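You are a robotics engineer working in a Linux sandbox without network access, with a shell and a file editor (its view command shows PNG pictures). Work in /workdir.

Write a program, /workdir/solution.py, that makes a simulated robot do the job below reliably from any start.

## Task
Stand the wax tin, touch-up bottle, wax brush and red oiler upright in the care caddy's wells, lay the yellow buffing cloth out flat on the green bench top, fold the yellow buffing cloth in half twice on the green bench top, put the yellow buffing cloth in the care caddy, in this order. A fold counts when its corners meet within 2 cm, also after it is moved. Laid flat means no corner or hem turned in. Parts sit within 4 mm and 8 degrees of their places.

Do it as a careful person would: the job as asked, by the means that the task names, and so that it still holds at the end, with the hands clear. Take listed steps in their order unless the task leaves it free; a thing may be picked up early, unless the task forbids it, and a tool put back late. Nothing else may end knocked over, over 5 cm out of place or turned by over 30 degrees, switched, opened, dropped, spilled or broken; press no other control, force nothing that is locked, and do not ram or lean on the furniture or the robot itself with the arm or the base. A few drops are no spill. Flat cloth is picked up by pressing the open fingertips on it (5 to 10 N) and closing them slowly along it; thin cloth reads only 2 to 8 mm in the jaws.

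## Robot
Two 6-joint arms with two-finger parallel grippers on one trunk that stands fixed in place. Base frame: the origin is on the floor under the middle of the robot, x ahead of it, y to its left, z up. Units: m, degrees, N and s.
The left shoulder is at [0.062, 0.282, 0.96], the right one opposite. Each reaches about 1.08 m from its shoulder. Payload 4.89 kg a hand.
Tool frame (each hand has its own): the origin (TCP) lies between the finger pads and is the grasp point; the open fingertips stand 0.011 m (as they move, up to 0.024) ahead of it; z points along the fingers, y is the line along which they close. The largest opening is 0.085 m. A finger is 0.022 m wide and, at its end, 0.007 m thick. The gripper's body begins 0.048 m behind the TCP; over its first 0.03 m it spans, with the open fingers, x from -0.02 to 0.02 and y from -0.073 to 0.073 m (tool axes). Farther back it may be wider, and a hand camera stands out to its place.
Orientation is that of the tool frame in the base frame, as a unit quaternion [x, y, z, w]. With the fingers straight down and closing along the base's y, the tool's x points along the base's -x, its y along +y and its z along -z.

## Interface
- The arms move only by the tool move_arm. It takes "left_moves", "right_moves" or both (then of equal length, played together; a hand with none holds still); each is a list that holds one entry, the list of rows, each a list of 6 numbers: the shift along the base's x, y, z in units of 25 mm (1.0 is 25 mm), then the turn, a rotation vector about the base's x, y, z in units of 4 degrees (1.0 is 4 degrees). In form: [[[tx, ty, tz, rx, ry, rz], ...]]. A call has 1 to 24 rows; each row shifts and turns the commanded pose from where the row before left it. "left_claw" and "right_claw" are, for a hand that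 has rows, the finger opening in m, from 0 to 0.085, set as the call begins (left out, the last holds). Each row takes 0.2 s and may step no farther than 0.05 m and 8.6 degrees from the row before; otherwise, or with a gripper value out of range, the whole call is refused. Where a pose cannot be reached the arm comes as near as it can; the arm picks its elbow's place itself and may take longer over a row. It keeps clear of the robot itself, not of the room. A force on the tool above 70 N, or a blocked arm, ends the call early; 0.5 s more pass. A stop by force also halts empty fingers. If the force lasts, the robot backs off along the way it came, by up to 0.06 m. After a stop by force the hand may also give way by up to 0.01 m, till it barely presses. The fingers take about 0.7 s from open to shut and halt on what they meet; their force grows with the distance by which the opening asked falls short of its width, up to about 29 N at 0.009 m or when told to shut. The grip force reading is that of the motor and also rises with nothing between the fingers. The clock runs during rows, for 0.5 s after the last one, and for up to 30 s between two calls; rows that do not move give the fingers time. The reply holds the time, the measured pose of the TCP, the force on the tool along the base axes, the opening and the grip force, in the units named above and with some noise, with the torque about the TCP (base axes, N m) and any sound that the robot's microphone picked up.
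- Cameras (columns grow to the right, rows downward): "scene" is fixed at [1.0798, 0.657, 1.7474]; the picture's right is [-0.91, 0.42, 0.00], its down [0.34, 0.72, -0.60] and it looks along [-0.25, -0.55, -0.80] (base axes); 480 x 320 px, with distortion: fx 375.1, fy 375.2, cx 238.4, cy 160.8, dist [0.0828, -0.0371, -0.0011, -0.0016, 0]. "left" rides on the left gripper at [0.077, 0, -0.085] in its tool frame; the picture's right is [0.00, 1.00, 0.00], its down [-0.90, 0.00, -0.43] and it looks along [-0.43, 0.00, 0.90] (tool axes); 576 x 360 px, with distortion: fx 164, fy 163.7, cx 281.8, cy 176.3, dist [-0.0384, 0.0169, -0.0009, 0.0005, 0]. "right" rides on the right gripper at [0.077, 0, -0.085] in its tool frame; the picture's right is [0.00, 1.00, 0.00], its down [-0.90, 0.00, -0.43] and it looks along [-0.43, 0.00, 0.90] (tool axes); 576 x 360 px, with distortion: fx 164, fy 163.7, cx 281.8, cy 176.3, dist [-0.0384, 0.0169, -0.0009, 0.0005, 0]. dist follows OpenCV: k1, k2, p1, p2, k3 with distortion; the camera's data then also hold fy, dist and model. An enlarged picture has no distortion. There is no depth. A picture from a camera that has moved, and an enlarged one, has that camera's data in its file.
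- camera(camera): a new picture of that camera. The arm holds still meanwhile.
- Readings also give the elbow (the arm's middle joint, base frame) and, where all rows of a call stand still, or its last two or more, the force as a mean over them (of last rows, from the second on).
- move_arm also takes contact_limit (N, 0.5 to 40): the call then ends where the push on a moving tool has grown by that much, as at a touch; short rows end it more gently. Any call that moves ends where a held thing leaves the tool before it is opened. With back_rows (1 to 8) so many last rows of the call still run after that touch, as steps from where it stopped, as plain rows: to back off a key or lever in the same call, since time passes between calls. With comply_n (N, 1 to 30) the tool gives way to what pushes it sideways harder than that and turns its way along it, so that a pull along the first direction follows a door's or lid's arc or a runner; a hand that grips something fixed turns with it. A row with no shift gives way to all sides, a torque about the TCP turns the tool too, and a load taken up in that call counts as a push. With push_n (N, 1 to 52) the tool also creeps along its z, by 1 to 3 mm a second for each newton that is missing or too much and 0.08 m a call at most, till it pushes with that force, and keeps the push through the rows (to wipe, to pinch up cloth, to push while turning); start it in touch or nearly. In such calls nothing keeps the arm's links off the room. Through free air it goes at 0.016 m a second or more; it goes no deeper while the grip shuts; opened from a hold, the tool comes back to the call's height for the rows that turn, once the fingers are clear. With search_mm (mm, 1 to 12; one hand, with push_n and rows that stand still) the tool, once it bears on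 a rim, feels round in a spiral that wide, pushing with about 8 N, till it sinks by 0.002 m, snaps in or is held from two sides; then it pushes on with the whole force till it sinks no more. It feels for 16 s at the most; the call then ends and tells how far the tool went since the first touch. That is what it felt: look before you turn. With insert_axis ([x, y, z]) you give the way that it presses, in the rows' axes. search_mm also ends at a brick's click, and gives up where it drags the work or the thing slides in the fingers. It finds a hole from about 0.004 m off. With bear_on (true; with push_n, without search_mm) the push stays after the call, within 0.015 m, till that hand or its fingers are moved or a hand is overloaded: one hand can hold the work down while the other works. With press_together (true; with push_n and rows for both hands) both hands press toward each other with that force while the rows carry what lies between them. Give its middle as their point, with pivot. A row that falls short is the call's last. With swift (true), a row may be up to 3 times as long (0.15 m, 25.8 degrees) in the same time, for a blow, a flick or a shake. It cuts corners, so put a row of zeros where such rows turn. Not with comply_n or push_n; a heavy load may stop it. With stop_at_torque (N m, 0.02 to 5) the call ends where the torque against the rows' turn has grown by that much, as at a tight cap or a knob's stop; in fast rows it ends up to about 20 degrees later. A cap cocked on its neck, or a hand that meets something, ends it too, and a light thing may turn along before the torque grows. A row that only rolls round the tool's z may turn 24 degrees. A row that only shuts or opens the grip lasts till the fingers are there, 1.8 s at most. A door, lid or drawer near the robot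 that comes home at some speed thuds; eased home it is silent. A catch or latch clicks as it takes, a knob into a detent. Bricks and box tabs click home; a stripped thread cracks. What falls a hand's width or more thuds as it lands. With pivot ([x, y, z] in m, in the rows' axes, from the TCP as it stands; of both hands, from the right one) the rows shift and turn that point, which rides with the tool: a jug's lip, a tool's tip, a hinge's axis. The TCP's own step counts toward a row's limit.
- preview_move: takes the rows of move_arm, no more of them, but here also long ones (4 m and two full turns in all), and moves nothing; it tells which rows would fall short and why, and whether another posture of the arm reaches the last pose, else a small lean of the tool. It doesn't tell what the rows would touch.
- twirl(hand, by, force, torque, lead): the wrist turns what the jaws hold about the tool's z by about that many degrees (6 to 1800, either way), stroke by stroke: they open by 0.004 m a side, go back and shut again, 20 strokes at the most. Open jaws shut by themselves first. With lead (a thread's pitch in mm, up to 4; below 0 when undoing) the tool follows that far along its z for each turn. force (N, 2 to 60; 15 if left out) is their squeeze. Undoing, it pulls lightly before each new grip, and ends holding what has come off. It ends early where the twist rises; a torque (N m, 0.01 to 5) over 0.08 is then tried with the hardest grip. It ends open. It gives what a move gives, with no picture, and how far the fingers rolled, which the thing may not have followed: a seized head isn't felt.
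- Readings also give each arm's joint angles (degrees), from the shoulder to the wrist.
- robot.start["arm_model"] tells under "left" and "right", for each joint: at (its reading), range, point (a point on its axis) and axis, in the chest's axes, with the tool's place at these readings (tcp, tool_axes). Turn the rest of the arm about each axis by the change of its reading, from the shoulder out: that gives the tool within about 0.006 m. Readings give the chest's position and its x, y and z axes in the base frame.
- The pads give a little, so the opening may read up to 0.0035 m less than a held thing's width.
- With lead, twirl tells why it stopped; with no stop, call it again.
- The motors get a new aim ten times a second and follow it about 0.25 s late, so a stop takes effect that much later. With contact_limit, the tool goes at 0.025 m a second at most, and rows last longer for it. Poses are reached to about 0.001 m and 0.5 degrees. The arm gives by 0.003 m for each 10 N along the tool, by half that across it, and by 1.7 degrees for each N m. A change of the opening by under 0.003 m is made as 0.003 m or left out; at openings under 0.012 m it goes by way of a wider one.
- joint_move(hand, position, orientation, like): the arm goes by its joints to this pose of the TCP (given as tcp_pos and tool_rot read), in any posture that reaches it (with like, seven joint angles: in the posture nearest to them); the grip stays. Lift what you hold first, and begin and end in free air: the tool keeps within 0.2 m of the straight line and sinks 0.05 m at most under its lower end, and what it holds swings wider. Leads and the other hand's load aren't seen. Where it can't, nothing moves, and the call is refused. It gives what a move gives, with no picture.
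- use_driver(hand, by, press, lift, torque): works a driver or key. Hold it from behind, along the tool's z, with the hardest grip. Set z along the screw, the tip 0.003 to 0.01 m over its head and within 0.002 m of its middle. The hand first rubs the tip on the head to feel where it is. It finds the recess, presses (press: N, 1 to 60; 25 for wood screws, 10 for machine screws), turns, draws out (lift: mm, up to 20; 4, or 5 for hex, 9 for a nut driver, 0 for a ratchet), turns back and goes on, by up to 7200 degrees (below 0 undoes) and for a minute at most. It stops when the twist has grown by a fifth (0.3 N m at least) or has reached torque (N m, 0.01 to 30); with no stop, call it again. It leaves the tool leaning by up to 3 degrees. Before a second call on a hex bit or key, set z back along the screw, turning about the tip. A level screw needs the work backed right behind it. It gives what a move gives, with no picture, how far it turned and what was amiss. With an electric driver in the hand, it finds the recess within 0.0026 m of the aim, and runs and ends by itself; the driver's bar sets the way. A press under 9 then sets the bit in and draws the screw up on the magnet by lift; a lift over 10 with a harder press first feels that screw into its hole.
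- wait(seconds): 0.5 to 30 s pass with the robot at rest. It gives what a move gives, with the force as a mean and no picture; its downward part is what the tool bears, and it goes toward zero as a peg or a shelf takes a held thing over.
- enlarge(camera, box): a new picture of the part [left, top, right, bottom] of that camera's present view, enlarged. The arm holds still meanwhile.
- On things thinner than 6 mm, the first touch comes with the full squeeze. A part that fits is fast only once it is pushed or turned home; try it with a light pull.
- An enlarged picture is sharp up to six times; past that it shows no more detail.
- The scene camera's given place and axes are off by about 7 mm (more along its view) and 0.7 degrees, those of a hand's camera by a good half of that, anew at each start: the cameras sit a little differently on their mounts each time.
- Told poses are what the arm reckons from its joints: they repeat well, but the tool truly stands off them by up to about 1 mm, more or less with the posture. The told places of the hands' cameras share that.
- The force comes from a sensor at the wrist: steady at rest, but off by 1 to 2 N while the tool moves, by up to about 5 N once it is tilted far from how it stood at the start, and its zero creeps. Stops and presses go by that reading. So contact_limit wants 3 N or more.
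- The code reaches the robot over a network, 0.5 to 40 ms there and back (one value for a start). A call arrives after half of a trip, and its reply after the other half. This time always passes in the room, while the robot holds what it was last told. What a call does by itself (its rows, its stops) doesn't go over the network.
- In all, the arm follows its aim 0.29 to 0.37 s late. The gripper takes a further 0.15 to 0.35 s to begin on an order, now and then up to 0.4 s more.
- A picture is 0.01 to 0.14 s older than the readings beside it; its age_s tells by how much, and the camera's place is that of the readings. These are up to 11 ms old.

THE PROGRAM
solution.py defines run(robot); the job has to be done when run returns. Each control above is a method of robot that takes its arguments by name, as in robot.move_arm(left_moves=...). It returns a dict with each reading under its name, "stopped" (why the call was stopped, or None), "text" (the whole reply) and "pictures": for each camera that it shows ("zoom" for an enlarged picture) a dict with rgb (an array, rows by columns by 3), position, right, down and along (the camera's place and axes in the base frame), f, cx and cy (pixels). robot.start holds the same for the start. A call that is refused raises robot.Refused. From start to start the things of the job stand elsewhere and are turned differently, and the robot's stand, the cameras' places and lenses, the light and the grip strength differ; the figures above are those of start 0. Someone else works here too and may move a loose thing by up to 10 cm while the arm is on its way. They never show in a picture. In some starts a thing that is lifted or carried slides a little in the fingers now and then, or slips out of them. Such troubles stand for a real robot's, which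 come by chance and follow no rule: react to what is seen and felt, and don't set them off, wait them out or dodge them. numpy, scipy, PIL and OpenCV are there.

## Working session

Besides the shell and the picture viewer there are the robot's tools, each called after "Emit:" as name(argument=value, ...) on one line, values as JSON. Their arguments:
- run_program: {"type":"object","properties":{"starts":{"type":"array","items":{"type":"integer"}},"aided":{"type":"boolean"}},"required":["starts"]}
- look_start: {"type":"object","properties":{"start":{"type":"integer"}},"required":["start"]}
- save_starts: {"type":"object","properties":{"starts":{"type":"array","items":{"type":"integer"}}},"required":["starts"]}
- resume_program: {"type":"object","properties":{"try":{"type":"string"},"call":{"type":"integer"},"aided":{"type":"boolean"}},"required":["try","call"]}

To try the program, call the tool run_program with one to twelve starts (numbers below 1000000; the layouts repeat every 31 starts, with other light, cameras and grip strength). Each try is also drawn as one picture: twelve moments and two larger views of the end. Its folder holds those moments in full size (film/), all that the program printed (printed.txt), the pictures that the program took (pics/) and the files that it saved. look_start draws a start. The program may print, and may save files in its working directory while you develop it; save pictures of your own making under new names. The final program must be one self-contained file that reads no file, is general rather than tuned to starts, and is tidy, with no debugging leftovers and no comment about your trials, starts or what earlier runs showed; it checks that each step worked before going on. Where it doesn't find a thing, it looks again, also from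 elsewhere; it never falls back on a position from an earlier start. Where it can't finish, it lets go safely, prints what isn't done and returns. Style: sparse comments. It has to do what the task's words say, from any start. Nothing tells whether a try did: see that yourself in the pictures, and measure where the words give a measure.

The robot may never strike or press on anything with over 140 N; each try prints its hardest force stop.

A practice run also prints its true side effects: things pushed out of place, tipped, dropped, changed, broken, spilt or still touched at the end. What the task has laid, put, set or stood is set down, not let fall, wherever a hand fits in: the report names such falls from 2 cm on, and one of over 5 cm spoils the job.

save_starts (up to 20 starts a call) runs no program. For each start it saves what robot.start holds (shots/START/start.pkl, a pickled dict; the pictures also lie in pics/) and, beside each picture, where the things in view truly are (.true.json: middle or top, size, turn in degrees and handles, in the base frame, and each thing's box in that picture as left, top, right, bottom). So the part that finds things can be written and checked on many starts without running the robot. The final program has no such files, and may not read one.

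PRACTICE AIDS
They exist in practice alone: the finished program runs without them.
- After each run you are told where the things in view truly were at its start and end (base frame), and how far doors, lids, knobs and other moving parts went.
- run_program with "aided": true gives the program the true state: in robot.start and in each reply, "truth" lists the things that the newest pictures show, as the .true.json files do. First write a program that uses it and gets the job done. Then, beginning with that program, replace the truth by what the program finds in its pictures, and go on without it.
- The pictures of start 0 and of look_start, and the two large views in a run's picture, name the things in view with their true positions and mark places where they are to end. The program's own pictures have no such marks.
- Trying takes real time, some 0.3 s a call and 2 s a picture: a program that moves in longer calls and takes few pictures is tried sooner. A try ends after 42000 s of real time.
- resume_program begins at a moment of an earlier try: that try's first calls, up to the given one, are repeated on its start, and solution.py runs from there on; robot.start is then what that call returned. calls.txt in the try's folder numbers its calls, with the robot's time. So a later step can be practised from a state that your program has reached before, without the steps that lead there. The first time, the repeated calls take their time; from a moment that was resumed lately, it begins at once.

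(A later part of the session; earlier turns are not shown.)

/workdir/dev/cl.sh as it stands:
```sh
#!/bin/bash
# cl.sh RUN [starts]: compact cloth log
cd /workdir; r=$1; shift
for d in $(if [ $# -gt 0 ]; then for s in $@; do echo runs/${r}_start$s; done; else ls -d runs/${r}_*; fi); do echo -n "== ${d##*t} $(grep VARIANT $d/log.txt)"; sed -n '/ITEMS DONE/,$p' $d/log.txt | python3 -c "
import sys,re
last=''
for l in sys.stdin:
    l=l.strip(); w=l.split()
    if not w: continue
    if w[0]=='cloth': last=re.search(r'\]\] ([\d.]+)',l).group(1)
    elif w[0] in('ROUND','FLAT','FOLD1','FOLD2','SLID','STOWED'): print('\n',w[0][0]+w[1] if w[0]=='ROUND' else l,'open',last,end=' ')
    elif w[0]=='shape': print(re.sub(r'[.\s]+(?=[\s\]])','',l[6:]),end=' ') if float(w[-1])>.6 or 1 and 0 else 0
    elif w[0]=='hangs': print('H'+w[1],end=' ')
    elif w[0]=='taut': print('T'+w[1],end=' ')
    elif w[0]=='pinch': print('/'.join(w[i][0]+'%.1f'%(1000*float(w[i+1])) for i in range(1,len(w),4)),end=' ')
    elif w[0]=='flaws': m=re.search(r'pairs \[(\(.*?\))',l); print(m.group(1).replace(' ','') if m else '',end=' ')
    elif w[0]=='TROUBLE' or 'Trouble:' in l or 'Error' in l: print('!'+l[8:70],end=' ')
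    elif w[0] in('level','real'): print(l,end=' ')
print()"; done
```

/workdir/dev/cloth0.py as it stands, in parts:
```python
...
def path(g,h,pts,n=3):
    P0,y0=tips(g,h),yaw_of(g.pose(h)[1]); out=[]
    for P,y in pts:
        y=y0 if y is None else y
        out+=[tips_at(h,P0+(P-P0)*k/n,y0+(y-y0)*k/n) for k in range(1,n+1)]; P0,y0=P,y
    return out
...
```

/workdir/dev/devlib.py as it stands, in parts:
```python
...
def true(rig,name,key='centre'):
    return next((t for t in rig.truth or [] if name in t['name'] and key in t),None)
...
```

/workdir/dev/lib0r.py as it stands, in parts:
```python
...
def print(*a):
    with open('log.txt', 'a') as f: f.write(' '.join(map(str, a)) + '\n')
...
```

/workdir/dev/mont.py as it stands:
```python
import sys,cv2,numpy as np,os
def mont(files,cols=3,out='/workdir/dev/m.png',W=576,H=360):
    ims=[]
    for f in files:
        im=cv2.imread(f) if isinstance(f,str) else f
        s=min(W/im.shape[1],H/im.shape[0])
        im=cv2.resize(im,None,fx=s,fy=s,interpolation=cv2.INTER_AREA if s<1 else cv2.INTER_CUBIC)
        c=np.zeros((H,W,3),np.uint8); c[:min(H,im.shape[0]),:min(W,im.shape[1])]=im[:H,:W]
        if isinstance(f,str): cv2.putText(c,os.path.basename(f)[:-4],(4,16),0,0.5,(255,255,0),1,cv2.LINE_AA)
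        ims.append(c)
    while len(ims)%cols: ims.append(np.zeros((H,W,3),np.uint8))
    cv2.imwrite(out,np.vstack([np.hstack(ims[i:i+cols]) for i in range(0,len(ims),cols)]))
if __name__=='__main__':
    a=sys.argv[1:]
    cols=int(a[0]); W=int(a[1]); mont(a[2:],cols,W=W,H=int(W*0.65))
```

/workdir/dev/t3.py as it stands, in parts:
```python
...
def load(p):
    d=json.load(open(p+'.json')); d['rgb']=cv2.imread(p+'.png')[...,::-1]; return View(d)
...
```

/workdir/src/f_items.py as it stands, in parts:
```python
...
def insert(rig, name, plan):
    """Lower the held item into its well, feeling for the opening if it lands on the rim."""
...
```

```bash
cd /workdir; cat src/e_see.py src/f_items.py
```

```text
# ---------------------------------------------------------------- finding things

# outlines from foot to top: height and radius in mm, and the colour from there on
SHAPES = {
    'wax tin': ((6, 28, 'brown'), (29, 28, None), (41, 28, 'white'), (41, 23, 'lid'), (41, 0, None)),
    'touch-up bottle': ((1, 18, 'white'), (21, 18, 'navy'), (56, 18, 'white'), (65, 14.5, None), (68, 11.3, 'navy'),
                        (86, 11.3, 'navy'), (86, 0, None)),
    'wax brush': ((1, 13, 'brown'), (22, 13, 'brown'), (34, 10.5, 'brown'), (45, 12, 'gold'), (58, 11.7, 'tan'),
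                  (76, 13.5, 'tan'), (83, 9, 'tan'), (83, 0, None)),
    'red oiler': ((1, 11, 'red'), (46, 11, 'red'), (53, 7, 'white'), (61, 7, 'white'), (63, 2.5, 'white'), (84, 1.5, None)),
}


def climb(score, start, step, rounds):
    """Search ever finer grids round the best point so far; gives the point and its score."""
    offsets = grid(*[span(2, 1) if s else [0] for s in step]).reshape(-1, len(step)) * step
    for k in range(rounds):
        values = score(start + offsets / 2 ** k)
        start = start + offsets[np.argmax(values)] / 2 ** k
    return start, values.max()


def likeness(view, name, fine=1):
    """A function that tells how much the picture looks like an item with given feet and axes."""
    images = {colour: view.match(colour) for _, _, colour in SHAPES[name] if colour}
    around = np.radians(np.arange(0, 360, 45 / fine))[:, None]
    along = (np.arange(2 * fine) + .5)[:, None, None] / (2 * fine)

    def score(feet, axes=UP, floor=BENCH_Z):
        feet, axes = feet[:, None, None], np.broadcast_to(axes, feet.shape)[:, None, None]
        side = unit(np.cross(axes, view.pos - feet))
        out = np.cos(around) * np.cross(side, axes) + np.sin(around) * side
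        total = weights = 1e-9
        for (z0, r0, colour), (z1, r1, _) in zip(SHAPES[name], SHAPES[name][1:]):
            if colour:
                radius = r0 + along * (r1 - r0)
                P = feet + (radius * out + (z0 + along * (z1 - z0)) * axes) / 1000
                facing = ((out * (z1 - z0) + axes * (r0 - r1)) * unit(view.pos - P)).sum(-1)
                seen = np.maximum(facing, 0) * radius[..., 0] * view.shows(P) * (P[..., 2] > np.reshape(floor, (-1, 1, 1)))
                share = (seen * sample(images[colour], view.px(P))).sum((1, 2)) / (seen.sum((1, 2)) + 1e-9)
                weight = seen.mean((1, 2)) ** .7
                total, weights = total + weight * np.log(share + .1), weights + weight
        return np.where(weights > 1e-6, np.exp(total / weights) - .1, 0)

    return score


def bench_green(view):
    points = grid(np.arange(.66, 1.2, .01), np.arange(-.45, .35, .01), [BENCH_Z]).reshape(-1, 3)
    tints = sample(view.tints() + view.green, view.px(points[view.shows(points)]))
    return np.median(tints[norm((tints - np.median(tints, 0))[:, :2]) < .1], 0)


def seen_as(views, colour, points):
    """How well each picture shows a colour at the points; nan where it doesn't show them."""
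    return np.array([np.where(view.shows(points), sample(view.match(colour), view.px(points)), np.nan) for view in views])


def find_bench(world, views):
    x, y = np.arange(.45, .95, .001), np.arange(-.3, .7, .001)
    green = np.nan_to_num(np.fmax.reduce(seen_as(views, 'green', grid(x, y, [BENCH_Z])[:, :, 0])))
    world.front = x[np.argmax(gaussian_filter1d(green[:, y < .3].mean(1), 3, order=1))]
    world.left = y[np.argmin(gaussian_filter1d(green[x > world.front].mean(0), 3, order=1))]
    world.back, world.right = world.front + BENCH_SIZE[0], world.left - BENCH_SIZE[1]
    return np.median(green[x > world.front][:, y < world.left]) > .5


def caddy_edges():
    """Points on the caddy's outline, then on the rims of its hollows, and the way off the wood at each."""
    points, outward = [], []
    for middle, half, sign in ((vec(0, 0), CADDY_HALF, 1), (vec(0, TRAY_ROW), vec(TRAY_HALF, TRAY_HALF), -1)):
        for normal in heading(vec(0, 90, 180, 270))[:, :2]:
            points.append(middle + half * (normal + span(.96, .08)[:, None] * normal[::-1]))
            outward.append(np.tile(sign * normal, (len(points[-1]), 1)))
    for item in ITEMS.values():
        outward.append(-heading(np.arange(0, 360, 20))[:, :2])
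        points.append((item.well, WELL_ROW) - item.bore * outward[-1])
    return np.vstack(points), np.vstack(outward)


def caddy_points(caddies, local, z):
    """Base-frame places of points in the caddy's axes, for each of several poses."""
    x, y, yaw = caddies.T[:, :, None]
    return np.stack([x, y, 0 * x], -1) + local[:, :1] * heading(yaw) + local[:, 1:] * heading(yaw + 90) + np.c_[z] * UP


def fit_caddy(view, caddy, focus=None):
    """Lay the caddy's edges on those of the picture, above all the ones near a focus."""
    local, outward = caddy_edges()
    outer = (np.abs(local) - CADDY_HALF).max(1) > -.001
    outward = caddy_points(caddy[None] * (0, 0, 1), outward, 0)[0]
    facing = (outward * (view.pos - caddy_points(caddy[None], local, 0)[0])).sum(1) > 0
    z = np.where(outer & facing, BENCH_Z, RIM_Z)
    points = caddy_points(caddy[None], local, z)[0]
    normals = image_normals(view, points, np.cross(outward, UP))
    weights = view.shows(points) * (1. if focus is None else .1 + np.exp(-norm(points - focus) / .06))
    channels = np.where(outer[:, None], (2.5, 0, 0), (0, 0, 1.5))
    pixels = view.focal[0] / norm(points - view.pos)[:, None]
    for blur, step in ((.003, .005), (.001, .0012), (.0003, .0004)):
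        image = view.tints(max(.6 * blur * np.median(pixels), .6))
        across = normals * np.maximum(blur * pixels, 1.2)

        def contrast(caddies):
            uv = view.px(caddy_points(caddies, local, z))
            steps = ((sample(image, uv - across, np.nan) - sample(image, uv + across, np.nan)) * channels).sum(-1)
            return np.nan_to_num(steps / (abs(steps) + .5)) @ weights / (weights.sum() + 1e-9)

        caddy, score = climb(contrast, caddy, vec(step, step, 400 * step), 2)
    return caddy, score


def find_caddy(world, views):
    x, y = np.arange(world.front, world.back, .005), np.arange(world.right, world.left - .02, .005)
    points = grid(x, y, [RIM_Z - .008])[:, :, 0]
    wood = np.nan_to_num(np.fmax.reduce(seen_as(views, 'wood', points) - seen_as(views, 'green', points))).astype(np.float32)
    offsets, best = grid(*[span(.22, .005)] * 2), (-np.inf,)
    for yaw in range(0, 180, 3):
        beyond = (np.abs(offsets @ np.c_[heading(yaw), heading(yaw + 90)][:2]) - CADDY_HALF).max(-1)
        stencil = ((beyond < 0) - 1. * ((beyond > 0) & (beyond < .03))).astype(np.float32)
        fit = cv2.filter2D(wood, -1, stencil, borderType=cv2.BORDER_CONSTANT)
        i, j = np.unravel_index(np.argmax(fit), fit.shape)
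        best = max(best, (fit[i, j], x[i], y[j], yaw))
    rough = vec(*best[1:])
    view = min(views, key=lambda view: norm(view.pos[:2] - rough[:2]))
    caddy, score = max((fit_caddy(view, rough + (0, 0, half)) for half in (0, 180)), key=lambda fit: fit[1])
    note('   caddy', caddy.round(4), round(score, 2))  #DEV
    if score > .2:
        world.caddy = caddy
    return score > .2


def ground(world, name, points):
    """The height at which an item would stand at each point."""
    tray = np.abs(world.caddy_local(points) - (0, TRAY_ROW)).max(-1) < TRAY_HALF
    sunk = tray | (norm((points - well(world, name))[..., :2]) < .005)
    return np.where(world.caddy_distance(points) > 0, BENCH_Z, np.where(sunk, FLOOR_Z, RIM_Z))


def search_item(world, views, name, feet, fine):
    """The best of some places for a standing item, refined, and its score."""
    scores = [likeness(view, name, fine) for view in views]

    def score(feet):
        feet[:, 2] = ground(world, name, feet)
        home = norm(feet - well(world, name)) < .005
        odds = np.where(home | (world.caddy_distance(feet) > ITEMS[name].radius / 2), 1, .7)
        weights = np.array([view.shows(feet + .03 * UP) / norm(feet - view.pos) ** 2 for view in views])
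        values = [score(feet, UP, np.where(home, RIM_Z, BENCH_Z)) for score in scores]
        return odds * (weights * values).sum(0) / (weights.sum(0) + 1e-9)

    foot, value = climb(score, feet[np.argmax(score(feet))], vec(.002, .002, 0), 4)
    foot[2] = ground(world, name, foot)
    return foot, value


def find_items(world, views):
    points = world.raster(.005, [BENCH_Z]).reshape(-1, 3)
    points = points[np.fmax.reduce(seen_as(views, 'green', points + .03 * UP)) < .4]
    world.feet, world.posts = {}, {}
    for name in ('red oiler', 'touch-up bottle', 'wax tin', 'wax brush'):
        free = distance_to_posts(world, points, name) > ITEMS[name].radius - .004
        foot, score = search_item(world, views, name, np.vstack([points[free], well(world, name)]), 1)
        note('   item', name, foot.round(4), round(score, 2))  #DEV
        if score > .25:
            world.place(name, foot)
    points = world.raster(.015, BENCH_Z + np.arange(.005, .07, .01))
    tops = np.where(np.fmin.reduce(seen_as(views, 'yellow', points)) > .3, points[..., 2], 0).max(-1)
    heap = (tops > 0) & (distance_to_posts(world, points[:, :, 0], None) > .006)
    world.posts['cloth'] = [(x, y, .01, top) for (x, y, _), top in zip(points[heap, 0], tops[heap])]


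def find_things(rig):
    """Look over the bench with both hands, each time from other places, and find all that is on it."""
    world = rig.world
    rig.rise(SIDE, .14)
    for _ in range(3):
        world.surveys += 1
        middle = vec(.78, 0, 1.06) + .03 * heading(137 * world.surveys)
        views = []
        for offsets in ({'right': -.26, 'left': .26}, {'left': .46, 'right': 0}):
            for hand, y in offsets.items():
                rig.reach(hand, (middle + (0, y, 0), tool(0, 8)), .085)
            for hand, y in offsets.items():
                views.append(rig.picture(hand, cube(above(middle + (.1, y, 0), .02), .31, .32, 0)))
                rig.green[hand] = views[-1].green = bench_green(views[-1])
                save('survey', rig, views[-1], hand=hand)  #DEV
        if find_bench(world, views) and find_caddy(world, views):
            return find_items(world, views)
    raise Trouble('the bench and the caddy are not to be seen')


def look_at_item(rig, hand, name, within):
    """Take a close look to place an item exactly; it has to be where it is thought to be."""
    world, item, foot = rig.world, ITEMS[name], rig.world.feet[name]
    view = rig.picture(hand, cube(foot + UP * item.height / 2, item.radius + .02, item.radius + .02, item.height / 2))
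    found, score = search_item(world, [view], name, foot + grid(span(.016, .004), span(.016, .004), [0]).reshape(-1, 3), 3)
    save('item', rig, view, hand=hand, name=name, guess=foot)  #DEV
    note('   look', name, ((found - foot) * 1000).round(1), round(score, 2), off_truth(rig, name, found))  #DEV
    if score < (.2 if seated(world, name) else .35) or norm(found - foot) > within:
        raise Trouble(f'the {name} is not where it was')
    world.place(name, found)


def look_at_caddy(rig, hand, name):
    """Take a close look to place the caddy exactly, above all the well for an item."""
    world = rig.world
    view = rig.picture(hand, caddy_points(world.caddy[None], cube(vec(0, 0), .125, .165), RIM_Z)[0])
    caddy, score = fit_caddy(view, world.caddy, well(world, name) + (RIM_Z - FLOOR_Z) * UP)
    save('caddy', rig, view, hand=hand, guess=world.caddy)  #DEV
    note('   caddy', ((caddy - world.caddy) * (1000, 1000, 1)).round(1), round(score, 2))  #DEV
    if score < .15:
        raise Trouble('the caddy is not where it was')
    inside = [other for other in ITEMS if seated(world, other)]
    world.caddy = caddy
    for other in inside:
        world.place(other, well(world, other))


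# ---------------------------------------------------------------- standing the items in their wells

Plan = namedtuple('Plan', 'cost hand lean height yaw_from yaw_to')


def opening(name, spare):
    return min(2 * ITEMS[name].radius + spare, .085)


def grip_pose(name, foot, yaw, lean, height):
    """The pose that holds a standing item with the fingertips at a height above its foot."""
    R = tool(yaw, lean)
    pad = foot + UP * (height + .011 * abs(np.sin(np.radians(lean))) + .012 * np.cos(np.radians(lean)))
    return pad - R[:, 2] * (tip(opening(name, 0)) - .012), R


def grip_yaws(world, hand, name, foot, lean, height, spare):
    """(cost, yaw) for each heading at which the hand can get at an item."""
    options = []
    for offset in range(-160, 161, 10):
        yaw = radial(hand, foot) + offset
        pose = grip_pose(name, foot, yaw, lean, height)
        if reachable(hand, pose) and reachable(hand, shifted(pose, .08 * UP), 12):
            room = min(world.clearance(arm_balls(hand, shifted(pose, z * UP), opening(name, spare)), [name])
                       for z in (0, .02))
            if room > .003:
                options.append((60 * max(.02 - room, 0) + abs(offset) / 600
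                                + max(30 - joints(hand, pose)[2], 0) / 40, yaw))
    return options


def plan_carry(world, hand, name, goal):
    plans = []
    for lean in (0, 8, -8, 15, -15, 22, -22, 28, -28, 35, -35):
        for rank, height in enumerate(ITEMS[name].grips):
            cost = abs(lean) / 22 + .3 * rank
            if plans and cost >= min(plans).cost:
                continue
            here = grip_yaws(world, hand, name, world.feet[name], lean, height, .028)
            there = grip_yaws(world, hand, name, goal, lean, height, .008) if here else []
            plans += [Plan(cost + a + b + abs(yaw_a - yaw_b) / 600, hand, lean, height, yaw_a, yaw_b)
                      for a, yaw_a in here for b, yaw_b in there]
    return min(plans, default=None)


def free_spot(world, name, near):
    """A place on the bench, clear of everything and in reach of both hands."""
    spots = grid(world.front + np.arange(.06, .2, .02), np.arange(-.16, .21, .02), [BENCH_Z]).reshape(-1, 3)
    room = np.minimum(distance_to_posts(world, spots, name), world.caddy_distance(spots))
    return spots[np.argmin(norm(spots - near) + 20 * np.maximum(ITEMS[name].radius + .055 - room, 0))]


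def low_routes(world, name, start, goal):
    """Ways for an item's foot that pass between the other things, the best first."""
    bends = grid(world.front + np.arange(.04, .5, .04), np.arange(world.right + .04, world.left, .04), [0]).reshape(-1, 3)
    bends = np.vstack([(start + goal) / 2, bends])
    t = np.linspace(0, 1, 17)[1:, None]
    routes = np.concatenate([start + t * (bends[:, None] - start), bends[:, None] + t * (goal - bends[:, None])], 1)
    room = distance_to_posts(world, routes, name) - ITEMS[name].radius
    wanted = np.minimum(.035, .004 + .5 * np.minimum(norm((routes - start)[..., :2]), norm((routes - goal)[..., :2])))
    cost = norm((bends - start)[:, :2]) + norm((bends - goal)[:, :2]) + 10 * np.maximum(wanted - room, 0).max(1)
    routes[..., 2] = BENCH_Z + np.clip(.06 + .6 * (ITEMS[name].radius - world.caddy_distance(routes)), .015, .04)
    return [routes[i] for i in np.argsort(cost) if (room[i] > wanted[i] / 2).all()][:25]


def gripped(rig, hand, name):
    return -.006 < rig.width(hand) - opening(name, 0) < .003


def take(rig, name, plan):
    hand = plan.hand

    def pose(up=0.):
        return shifted(grip_pose(name, rig.world.feet[name], plan.yaw_from, plan.lean, plan.height), up * UP)

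    rig.rise([hand], .12)
    rig.move({hand: [pose(.115 - plan.height)]}, claw={hand: opening(name, .028)})
    look_at_item(rig, hand, name, .012)
    rig.move({hand: [pose(ITEMS[name].height + .008 - plan.height)]}, skip=[name])
    if rig.move({hand: [pose()]}, skip=[name], touch=5):
        raise Trouble(f'the fingers met something over the {name}')
    look_at_item(rig, hand, name, .008)
    rig.move({hand: [pose()]}, skip=[name])
    rig.still({hand: 0})
    if not gripped(rig, hand, name):
        raise Trouble(f'the {name} is not in the hand')


def bring(rig, name, plan, goal):
    """Carry the held item to over a goal: low between the other things, else over them."""
    hand, start = plan.hand, rig.world.feet[name]
    high = [above(start + t * (goal - start), .1) for t in np.linspace(0, 1, 5)] + [above(goal, .04)]
    for route in low_routes(rig.world, name, start, goal) + [high]:
        feet = [above(start, route[0][2] - BENCH_Z), *route]
        way = np.r_[0, np.cumsum(norm(np.diff(feet, axis=0)[:, :2]))]
        turned = np.clip((way / (way[-1] + 1e-6) - .1) / .7, 0, 1)
        path = [grip_pose(name, foot, plan.yaw_from + t * (plan.yaw_to - plan.yaw_from), plan.lean, plan.height)
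                for foot, t in zip(feet, turned)]
        if not rig.fault(rig.track({hand: path}, .16), skip=[name]):
            rig.move({hand: path}, .16, skip=[name])
            break
    else:
        raise Trouble(f'there is no way to carry the {name}')
    if not gripped(rig, hand, name):
        raise Trouble(f'the {name} slipped out')


def release(rig, name, hand, foot):
    rig.still({hand: opening(name, .01)})
    rig.world.place(name, foot)
    rig.rise([hand], .12, skip=[name])


def set_down(rig, name, plan, spot):
    bring(rig, name, plan, spot)
    pose = grip_pose(name, spot, plan.yaw_to, plan.lean, plan.height)
    rig.move({plan.hand: [shifted(pose, -.006 * UP)]}, skip=[name], touch=4)
    release(rig, name, plan.hand, spot)


def insert(rig, name, plan):
    """Lower the held item into its well, feeling for the opening if it lands on the rim."""
    hand, world = plan.hand, rig.world
    for _ in range(3):
        bring(rig, name, plan, well(world, name))
        aim = well(world, name)
        look_at_caddy(rig, hand, name)
        world.place(name, aim)
        plan = plan._replace(yaw_from=plan.yaw_to)
        if norm(well(world, name) - aim) < .008:
            break
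    else:
        raise Trouble('the caddy does not stay put')
    seat = grip_pose(name, well(world, name), plan.yaw_to, plan.lean, plan.height)
    rig.move({hand: [shifted(seat, .034 * UP)]}, skip=[name])
    rig.move({hand: [shifted(seat, -.004 * UP)]}, skip=[name, 'caddy'], touch=5)
    note('   down', name, ((rig.pose(hand)[0] - seat[0]) * 1000).round(1), 'yaw %.0f' % plan.yaw_to)  #DEV
    if rig.pose(hand)[0][2] > seat[0][2] + .005:
        rig.call('move_arm', **{hand + '_moves': [[[0.] * 6] * 5]}, push_n=8, search_mm=5, insert_axis=[0, 0, -1])
        note('   searched', ((rig.pose(hand)[0] - seat[0]) * 1000).round(1))  #DEV
    if rig.pose(hand)[0][2] > seat[0][2] + .015:
        raise Trouble(f'the {name} does not go into its well')
    release(rig, name, hand, well(world, name))
    look_at_caddy(rig, hand, name)
    look_at_item(rig, hand, name, .005)


def put_back(rig, name, plan):
    """After a mishap: stand a held item on the bench and draw the hands back."""
    hand = plan.hand
    if gripped(rig, hand, name):
        foot = rig.pose(hand)[0] - grip_pose(name, vec(0, 0, 0), rig.yaw(hand), plan.lean, plan.height)[0]
        rig.world.place(name, foot)
        spot = free_spot(rig.world, name, foot)
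        yaws = grip_yaws(rig.world, hand, name, spot, plan.lean, plan.height, .008) or [(0, radial(hand, spot))]
        set_down(rig, name, plan._replace(yaw_from=rig.yaw(hand), yaw_to=min(yaws)[1]), spot)
    else:
        rig.still({hand: max(rig.width(hand), opening(name, .01))})
        rig.rise([hand], .12, skip=[name])


def stand_in_well(rig, name):
    world = rig.world
    for _ in range(8):
        if seated(world, name):
            return
        plan = None
        try:
            if name not in world.feet:
                raise Trouble(f'the {name} is not to be seen')
            plan = plan_carry(world, 'right', name, well(world, name))
            note('ITEM', name, rig.n, plan and np.round(plan[2:], 3))  #DEV
            if plan:
                rig.park('left')
                take(rig, name, plan)
                insert(rig, name, plan)
                continue
            spot = free_spot(world, name, world.feet[name])
            plan = plan_carry(world, 'left', name, spot)
            if not plan:
                raise Trouble(f'neither hand can get at the {name}')
            rig.park('right')
            take(rig, name, plan)
            set_down(rig, name, plan, spot)
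        except Trouble as trouble:
            note('TROUBLE', trouble)  #DEV
            if plan:
                put_back(rig, name, plan)
            find_things(rig)
    if not seated(world, name):
        raise Trouble(f'the {name} is not in its well')
```

```bash
cd /workdir; bash dev/cl.sh 016; ls runs/016_start69
```

```text
== 62 VARIANT 1
 R0 open 0.17  l5.9 H0.241 r1.9 H0.333 l0.0 l2.8 H0.293 r4.0 H0.413 l2.8 T0.420 l2.8 T0.292 
 R1 open 0.98 [339 336 324 332] blunt 13 skew 15 area 1.009 (0.6,-1) l2.5 r2.5 T0.276 
 R2 open 0.93 [325 324 305 337] blunt 19 skew 20 area 0.940 (3.5,-1) l2.8 r2.5 T0.259 
 R3 open 0.88 [312 304 309 325] blunt 13 skew 11 area 0.890 (5.0,1) l2.5 r0.0 r5.9 T0.257 
 R4 open 0.86 [336 302 324 301] blunt 27 skew 0 area 0.901 (2.6,-1) l2.8 r9.6 T0.227 
 R5 open 0.77 [305 301 265 314] blunt 9 skew 18 area 0.801 (5.9,-1) l1.9 r8.1 T0.227 !h>.Trouble: the cloth does not lie flat real 1338 
== 64 VARIANT 1
 R0 open 0.15  l10.4 H0.280 r0.0 r3.2 H0.373 l3.6 H0.362 r2.3 H0.378 l5.2 T0.391 l5.6 T0.271 
 R1 open 0.84 [318 322 297 309] blunt 37 skew 14 area 0.873 (6.1,-1) l2.9 r4.0 T0.209 
 R2 open 0.78 [326 268 296 316] blunt 18 skew 44 area 0.816 (6.0,1) l11.2 r2.9 T0.230 
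 R3 open 0.84 [306 286 318 329] blunt 11 skew 14 area 0.881 (3.8,-1) l4.9 r2.3 T0.263 
 R4 open 0.87 [318 309 312 316] blunt 12 skew 15 area 0.899 (4.0,-1) l2.3 r2.3 T0.258 
 R5 open 0.85 [323 305 299 316] blunt 13 skew 9 area 0.880 (3.2,1) l4.0 r3.6 T0.243 !h>.Trouble: the cloth does not lie flat real 1313 
== 67 VARIANT 1
 R0 open 0.16  l7.1 H0.305 r4.1 H0.387 l4.1 T0.419 l3.2 T0.268 
 R1 open 0.76 [334 325 271 268] blunt 26 skew 6 area 0.799 (9.0,1) l4.8 r2.8 T0.294 
 R2 open 0.73 [215 326 288 339] blunt 9 skew 46 area 0.753 (2.0,-1) l2.4 r3.2 T0.274 
 R3 open 0.9 [336 313 311 305] blunt 12 skew 8 area 0.913 (4.3,1) l4.1 r4.1 T0.262 
 R4 open 0.82 [330 324 286 292] blunt 28 skew 39 area 0.853 (3.9,-1) l2.0 r2.4 T0.252 
 R5 open 0.78 [340 298 269 303] blunt 23 skew 59 area 0.806 (5.2,-1) l7.1 r2.4 T0.228 !h>.Trouble: the cloth does not lie flat real 1186 
== 69 VARIANT 0
 R0 open 0.17  l7.2 H0.266 r2.9 H0.374 l3.6 H0.310 r2.9 H0.373 l11.3 T0.386 l4.1 T0.270 
 R1 open 0.74 [328 298 277 285] blunt 24 skew 13 area 0.786 (5.2,-1) l5.5 r2.9 T0.237 
 R2 open 0.8 [336 292 323 272] blunt 26 skew 4 area 0.827 (5.2,1) l2.9 r6.5 T0.278 
 R3 open 0.95 [344 323 308 332] blunt 11 skew 14 area 0.973 (1.6,-1) l2.4 r2.9 T0.275 
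 R4 open 0.97 [324 332 338 333] blunt 14 skew 6 area 1.002 (2.5,-1) l2.9 r2.4 T0.262 
 R5 open 0.93 [314 337 320 321] blunt 12 skew 18 area 0.948 
 FLAT 294 open 0.93 l5.3/r2.9 
 FOLD1 313 open 0.49 l3.6/r4.1 
 FOLD2 332 open 0.25 
 SLID 339 open 0.26 level grip 0.0036 
 STOWED open 0.26 real 1497 
== 71 VARIANT 1
== 73 VARIANT 0
 R0 open 0.17  l3.6 H0.390 r2.6 T0.397 l3.3 T0.228 
 R1 open 0.66 [270 250 269 321] blunt 26 skew 35 area 0.683  l2.3 H0.432 r4.0 T0.419 l2.3 T0.257 
 R2 open 0.88 [354 306 265 337] blunt 18 skew 15 area 0.899 (1.7,-1) l2.3 r2.6 T0.275 
 R3 open 0.84 [312 300 316 310] blunt 19 skew 18 area 0.876 (4.4,1) l5.3 r2.3 T0.256 
 R4 open 0.86 [352 308 294 301] blunt 21 skew 1 area 0.889 (6.2,-1) l2.3 r2.6 T0.259 
 R5 open 0.89 [335 306 298 333] blunt 17 skew 23 area 0.913 (3.3,-1) l11.6 r5.6 T0.246 !h>.Trouble: the cloth does not lie flat real 1177 
== 74 VARIANT 1
 R0 open 0.18  l3.6 H0.274 r3.2 H0.379 l6.0 H0.412 r11.2 T0.421 l2.4 T0.276 
 R1 open 0.96 [335 327 322 334] blunt 14 skew 18 area 0.989 (1.0,-1) l2.8 r2.4 T0.275 
 R2 open 0.88 [339 299 323 301] blunt 7 skew 5 area 0.912 (2.7,-1) l2.4 r2.4 T0.259 
 R3 open 0.91 [333 299 336 319] blunt 7 skew 9 area 0.949 (5.3,1) l2.4 r2.4 T0.259 
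 R4 open 0.99 [342 337 323 335] blunt 8 skew 16 area 1.018 
 FLAT 248 open 0.99 l3.6/r2.8 
 FOLD1 267 open 0.5 l5.2/r3.6 
 FOLD2 286 open 0.33 
 SLID 293 open 0.33 level grip 0.002 
 STOWED open 0.36 real 1120 
== 78 VARIANT 0
 R0 open 0.16  l12.5 H0.319 r2.6 H0.349 l1.9 H0.297 r1.9 H0.335 l3.2 T0.385 l1.9 T0.217 
 R1 open 0.59 [288 219 256 297] blunt 38 skew 13 area 0.615  l3.5 H0.388 r5.1 T0.397 l6.7 T0.268 
 R2 open 0.77 [309 249 291 356] blunt 30 skew 20 area 0.807 (4.7,-1) l2.6 r0.0 r3.5 T0.246 
 R3 open 0.8 [345 282 305 281] blunt 25 skew 39 area 0.818 (6.4,-1) l2.9 r3.2 T0.214 
 R4 open 0.81 [318 307 256 340] blunt 15 skew 23 area 0.841 (3.4,1) l2.9 r1.9 T0.264 
 R5 open 0.96 [347 337 298 335] blunt 20 skew 7 area 0.981 (0.9,-1) l2.6 r5.8 T0.275 !h>.Trouble: the cloth does not lie flat real 1903 
== 81 VARIANT 1
 R0 open 0.17  l3.9 H0.269 r3.9 H0.382 l6.4 H0.310 r2.5 H0.360 l2.8 T0.419 !the end of the cloth is not to be seen !h>.Trouble: the end of the cloth is not to be seen !h>.Trouble: move_arm was refused: 0.0851 is not a number from  real 563 
== 82 VARIANT 0
 R0 open 0.17  l6.5 H0.325 r2.7 H0.417 l2.7 T0.422 l2.7 T0.258 
 R1 open 0.77 [268 311 285 298] blunt 14 skew 11 area 0.782 (2.3,-1) l2.7 r3.4 T0.225 
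 R2 open 0.78 [319 293 257 336] blunt 28 skew 77 area 0.806 (3.8,1) l3.4 r1.9 T0.256 
 R3 open 0.94 [343 336 296 327] blunt 17 skew 22 area 0.959 (1.1,-1) l2.3 r2.3 T0.275 
 R4 open 0.8 [300 308 269 338] blunt 29 skew 39 area 0.824 (2.8,-1) l3.4 r2.3 T0.241 
 R5 open 0.71 [249 360 297 268] blunt 59 skew 63 area 0.736 (4.1,-1) l5.3 r2.3 T0.227 !h>.Trouble: the cloth does not lie flat real 1076 
== 83 VARIANT 1
 R0 open 0.18  l2.4 H0.413 r2.4 T0.420 l5.7 T0.282 
 R1 open 0.92 [324 343 301 316] blunt 22 skew 26 area 0.940 (3.3,-1) l2.4 r2.4 T0.275 
 R2 open 0.92 [316 323 320 335] blunt 11 skew 4 area 0.960 (2.6,-1) l2.4 r2.4 T0.256 
 R3 open 0.91 [315 314 317 322] blunt 6 skew 1 area 0.927 (2.6,-1) l2.7 r2.4 T0.258 
 R4 open 0.9 [317 310 314 324] blunt 7 skew 1 area 0.922 (4.3,1) l2.7 r4.8 T0.276 
 R5 open 0.93 [308 323 321 341] blunt 10 skew 7 area 0.952 (1.0,-1) l2.4 r3.9 T0.274 !h>.Trouble: the cloth does not lie flat real 956 
== 84 VARIANT 0
calls.txt
d01.pkl
d02.pkl
d03.pkl
d04.pkl
d05.pkl
d06.pkl
d07.pkl
d08.pkl
d09.pkl
d10.pkl
d11.pkl
d12.pkl
d13.pkl
d14.pkl
d15.pkl
d16.pkl
d17.pkl
d18.pkl
d19.pkl
d20.pkl
d21.pkl
d22.pkl
d23.pkl
d24.pkl
film
film.png
log.txt
pics
printed.txt
solution.py
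v01_survey.jpg
v02_left.jpg
v03_tip.jpg
v04_right.jpg
v05_tip.jpg
v06_left.jpg
v07_tip.jpg
v08_right.jpg
v09_tip.jpg
v10_left.jpg
v11_tip.jpg
v12_left.jpg
v13_survey.jpg
v14_left.jpg
v15_right.jpg
v16_survey.jpg
v17_left.jpg
v18_right.jpg
v19_survey.jpg
v20_left.jpg
v21_right.jpg
v22_survey.jpg
v23_left.jpg
v24_right.jpg
v25_survey.jpg
v26_survey.jpg
v27_survey.jpg
v28_survey.jpg
v29_level.jpg
v30_survey.jpg
```

```bash
cd /workdir; python3 dev/mont.py 6 330 $(for s in 62 83 74; do ls runs/016_start$s/v*survey.jpg | head -6; done)
```

```text
(no output)
```

View /workdir/dev/m.png

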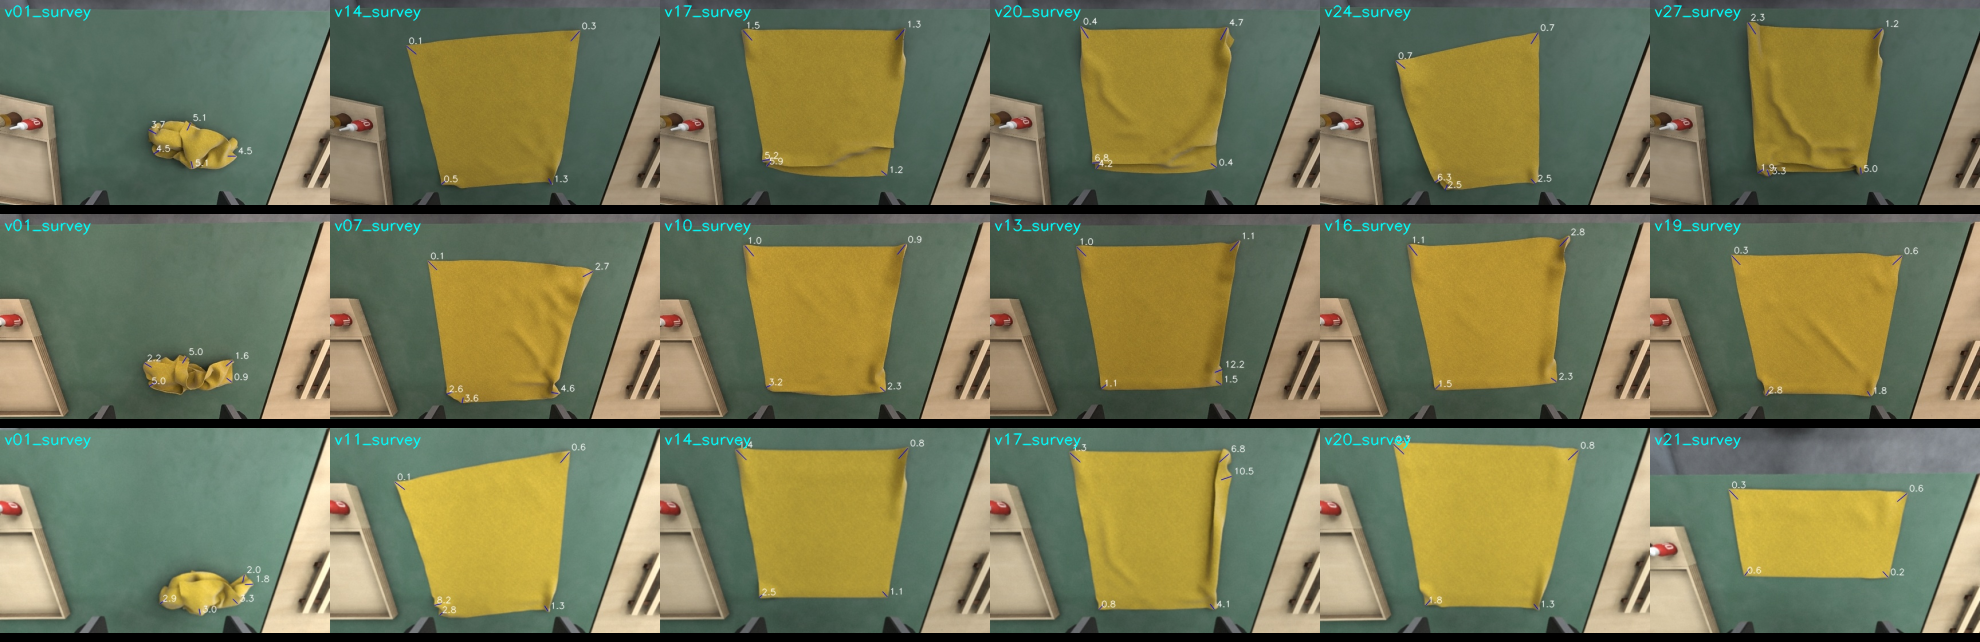

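```bash
cd /workdir; python3 - <<E
import json
t=json.load(open('shots/0/pics/000_scene.true.json')) if __import__('os').path.exists('shots/0/pics/000_scene.true.json') else None
import glob
f=glob.glob('shots/0/pics/*scene*.true.json')[0]; t=json.load(open(f))
for x in (t if isinstance(t,list) else t.get('things',t)):
    if 'cloth' in str(x.get('name','')): print(x)
E
python3 dev/mont.py 4 490 runs/016_start83/v{07,08,09,10,11,12,13,14,15,16,17,18}*.jpg; sed -n '/ITEMS DONE/,$p' runs/016_start83/log.txt | head -60 | cut -c1-200
```

```text
{'name': 'yellow buffing cloth', 'centre': [0.849, 0.241, 0.761], 'corners': [[0.802, 0.156, 0.754], [0.845, 0.138, 0.742], [0.892, 0.35, 0.755], [0.841, 0.358, 0.751]], 'top_z': 0.802, 'own_corners': [[0.796, 0.24, 0.741], [0.845, 0.138, 0.742], [0.79, 0.226, 0.768], [0.847, 0.356, 0.741]], 'lies_open': 0.17, 'box': [229, 206, 272, 284]}
ITEMS DONE 97 150.3
   cloth [[846, 152, 1], [903, 53, 3], [853, 161, 28], [926, 287, 1]] 0.18 top 83 t=157/161
ROUND 0 call 101
   shape [ 45. 276. 150. 204.] blunt 51 skew 85 area 0.174
   flaws [0.9, 1.6, 2.2, 5.0, 5.0] pairs []
   corner left [0.926 0.288] az -127 angle 93 flaw 0.5 true 3 off [ 0. -1. -1.]
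   pinch left 0.0024 lean 0
   hangs 0.413 left
   cloth [[786, -47, 215], [764, -55, 64], [768, -34, 187], [735, -22, 476]] 0.14 top 500 t=173/199
   corner right [ 0.76  -0.052] az 95 angle 83 flaw 1.2 true 1 off [ 1.  1. -1.]
   pinch right 0.0024 lean 0
   taut 0.420 0.0024 0.0024 yaws -47 45 F -0.2 0.5
   cloth [[792, 114, 143], [770, -105, 340], [737, 109, 146], [755, 329, 349]] 0.32 top 366 t=199/283
   cloth [[772, 129, 1], [663, -105, 1], [728, 109, 1], [652, 330, 1]] 0.51 top 44 t=206/308
   corner left [0.802 0.122] az 180 angle 119 flaw 3.4 true 0 off [-30.   7.  -1.]
   pinch left 0.0057 lean 0
   taut 0.282 0.0036 0.0024 yaws -15 75 F -2.1 2.1
   cloth [[757, 252, 349], [774, -30, 341], [767, 1, 55], [706, 305, 101]] 0.17 top 371 t=230/396
   cloth [[937, 251, 16], [959, -29, 10], [650, -28, 1], [670, 307, 1]] 0.87 top 37 t=237/421
   cloth [[940, 260, 6], [956, -10, 1], [650, -28, 1], [669, 307, 1]] 0.92 top 26 t=247/434
ROUND 1 call 153
   shape [324. 343. 301. 316.] blunt 22 skew 26 area 0.940
   flaws [0.1, 2.6, 2.7, 3.6, 4.6] pairs [(3.3, -1), (8.9, 1), (10.7, 1)]
   corner left [0.668 0.307] az -61 angle 84 flaw 0.8 true 3 off [ 1. -0. -1.]
   pinch left 0.0024 lean 0
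   corner right [ 0.641 -0.011] az 41 angle 88 flaw 0.1 true 2 off [ 1. -0. -1.]
   pinch right 0.0024 lean 0
   taut 0.275 0.0024 0.0024 yaws -8 -1 F -2.3 2.0
   cloth [[754, 248, 81], [767, -35, 88], [751, -27, 350], [753, 249, 351]] 0.18 top 367 t=271/503
   cloth [[938, 263, 1], [926, -56, 1], [628, -25, 16], [631, 248, 16]] 0.89 top 32 t=278/527
   cloth [[938, 263, 1], [926, -56, 1], [625, -50, 1], [634, 264, 1]] 0.92 top 21 t=288/536
ROUND 2 call 179
   shape [316. 323. 320. 335.] blunt 11 skew 4 area 0.960
   flaws [0.9, 1.0, 2.3, 3.2] pairs [(2.6, -1), (6.2, 1)]
   corner left [0.633 0.262] az -59 angle 92 flaw 0.6 true 3 off [ 1.  2. -1.]
   pinch left 0.0024 lean 0
   corner right [ 0.606 -0.035] az 40 angle 87 flaw 0.3 true 2 off [ 1. -1. -1.]
   ! 191 move_arm stopped in row 1 (right hand): the held thing left the tool; the commanded pose is now the measured one
   pinch right 0.0024 lean 0
   taut 0.256 0.0024 0.0024 yaws -9 -2 F -1.1 1.9
   cloth [[759, 257, 87], [785, -21, 87], [750, -18, 349], [744, 242, 363]] 0.18 top 378 t=310/589
   cloth [[914, 289, 1], [926, -43, 5], [628, -16, 15], [623, 240, 29]] 0.86 top 44 t=318/611
   cloth [[915, 289, 1], [926, -43, 6], [626, -45, 1], [625, 270, 1]] 0.91 top 18 t=327/621
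ROUND 3 call 205
   shape [315. 314. 317. 322.] blunt 6 skew 1 area 0.927
   flaws [1.0, 1.1, 1.1, 1.5, 12.2] pairs [(2.6, -1), (3.3, 1), (15.4, 1)]
   corner left [0.627 0.268] az -55 angle 99 flaw 0.9 true 3 off [-2.  2. -1.]
   pinch left 0.0027 lean 0
   corner right [ 0.61  -0.028] az 40 angle 87 flaw 0.3 true 2 off [ 1. -0. -1.]
   pinch right 0.0024 lean 0
   taut 0.258 0.0027 0.0024 yaws -7 -3 F -1.1 1.3
   cloth [[775, 281, 87], [775, -22, 80], [750, -18, 349], [748, 242, 349]] 0.18 top 366 t=350/694
   cloth [[907, 296, 1], [927, -37, 4], [629, -17, 15], [624, 239, 16]] 0.86 top 33 t=357/722
   cloth [[907, 296, 1], [927, -37, 5], [627, -43, 1], [621, 269, 1]] 0.9 top 18 t=367/730
ROUND 4 call 231
   shape [317. 310. 314. 324.] blunt 7 skew 1 area 0.922
   flaws [1.1, 1.5, 2.3, 2.8] pairs [(4.3, 1), (4.9, -1)]
   corner left [0.922 0.298] az -125 angle 87 flaw 0.5 true 0 off [-15.  -2.  -1.]
   pinch left 0.0027 lean 0
   corner right [ 0.945 -0.021] az 135 angle 95 flaw 0.5 true 1 off [-14.   0.   3.]
```

View /workdir/dev/m.png

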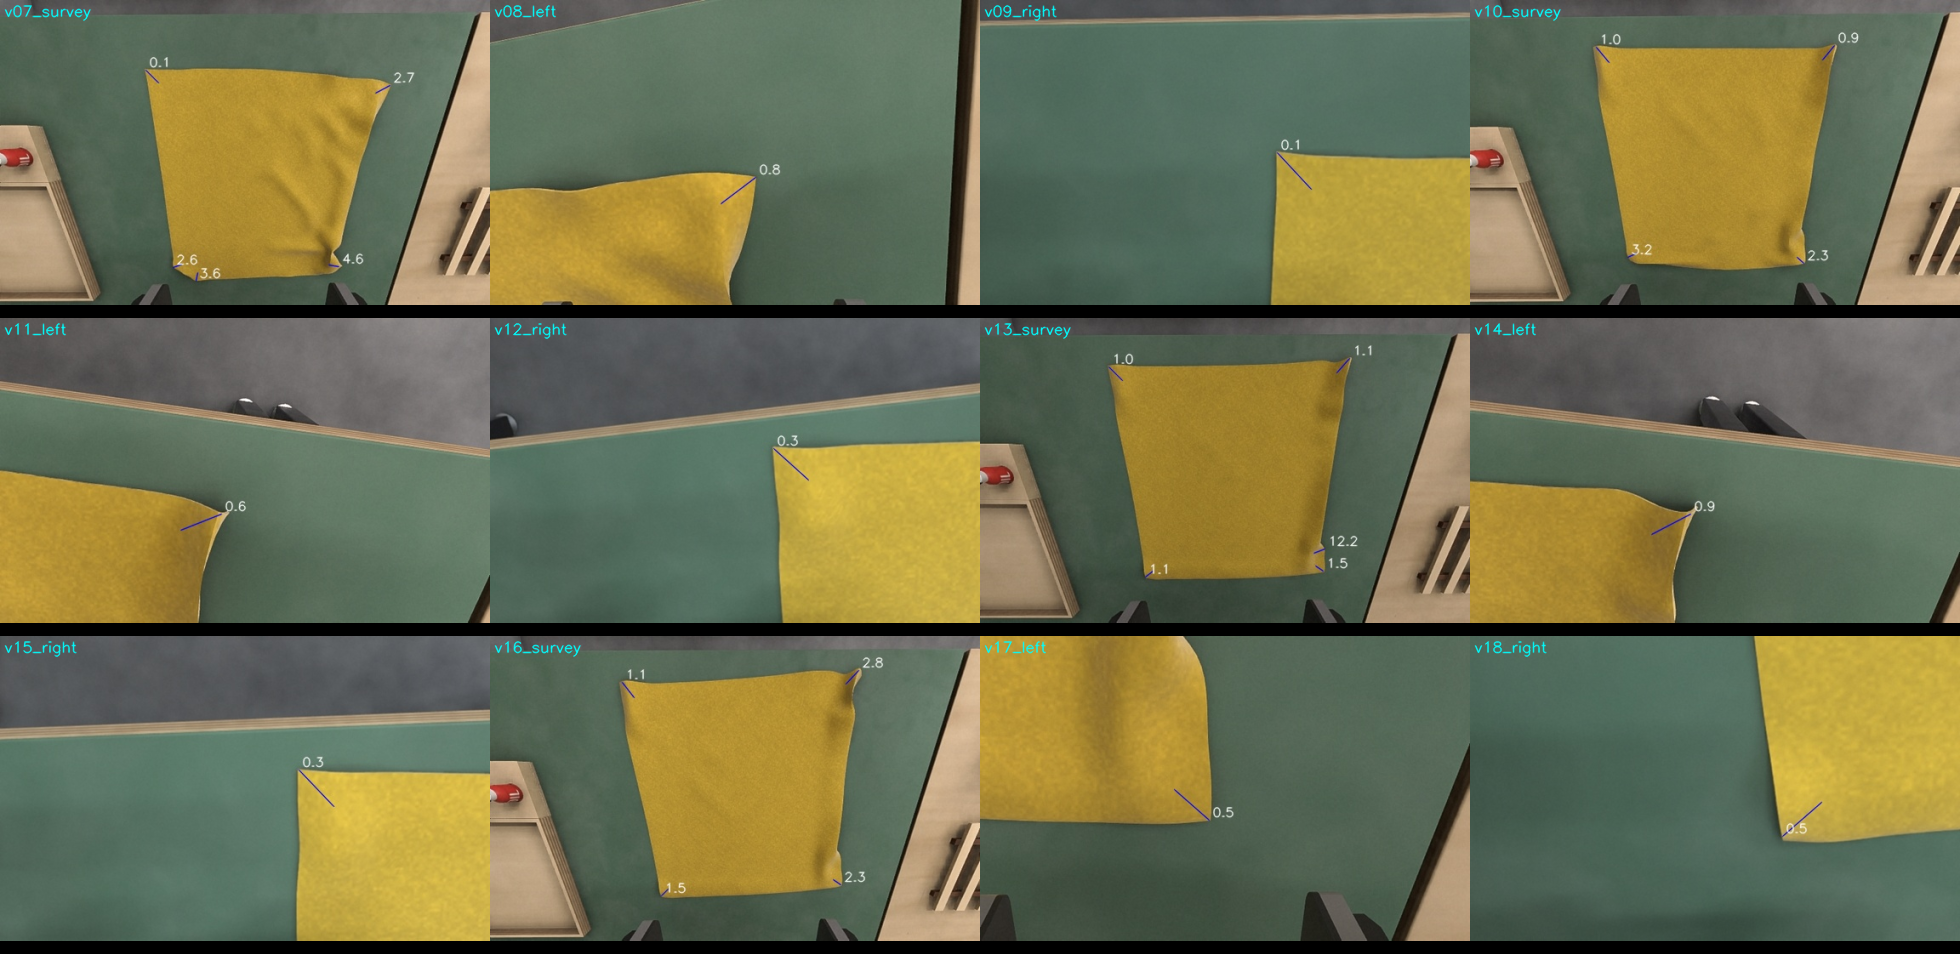

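```bash
cd /workdir; ls runs/016_start83/pics | grep scene | grep png | tr '\n' ' '; ls runs/016_start83/pics | wc -l; sed -n '150,182p' runs/016_start83/calls.txt | cut -c1-170
```

```text
000_scene.png 135_scene.png 151_scene.png 155_scene.png 169_scene.png 172_scene.png 197_scene.png 200_scene.png 225_scene.png 228_scene.png 252_scene.png 255_scene.png 279_scene.png 282_scene.png 306_scene.png 309_scene.png 144
150 244.5 s move_arm
151 245.3 s move_arm
152 247.2 s move_arm
153 247.2 s enlarge
154 249.1 s move_arm
155 249.1 s enlarge
156 250.6 s move_arm
157 252.1 s move_arm
158 252.9 s move_arm
159 255.4 s move_arm
160 258.8 s move_arm
161 258.8 s enlarge
162 261.2 s move_arm
163 262.7 s move_arm
164 263.5 s move_arm
165 266.2 s move_arm
166 267.3 s move_arm
167 269.6 s move_arm
168 271.3 s move_arm
169 271.3 s camera
170 276.9 s move_arm
171 278.5 s move_arm
172 278.5 s camera
173 280.6 s move_arm
174 281.9 s move_arm
175 282.9 s move_arm
176 285.2 s move_arm
177 286.1 s move_arm
178 288.0 s move_arm
179 288.0 s enlarge
180 289.9 s move_arm
181 289.9 s enlarge
182 291.6 s move_arm
```

```bash
cd /workdir; python3 - <<E
import sys; sys.path.insert(0,'dev')
import cv2,glob
from mont import mont
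ims=[]
for s,ns in ((83,(135,151,155,169,172,197,200,225)),):
    for n in ns:
        im=cv2.imread(f'runs/016_start{s}/pics/{n}_scene.png'); ims.append(im[40:320,100:420])
mont(ims,4,W=490,H=430)
E
```

```text
(no output)
```

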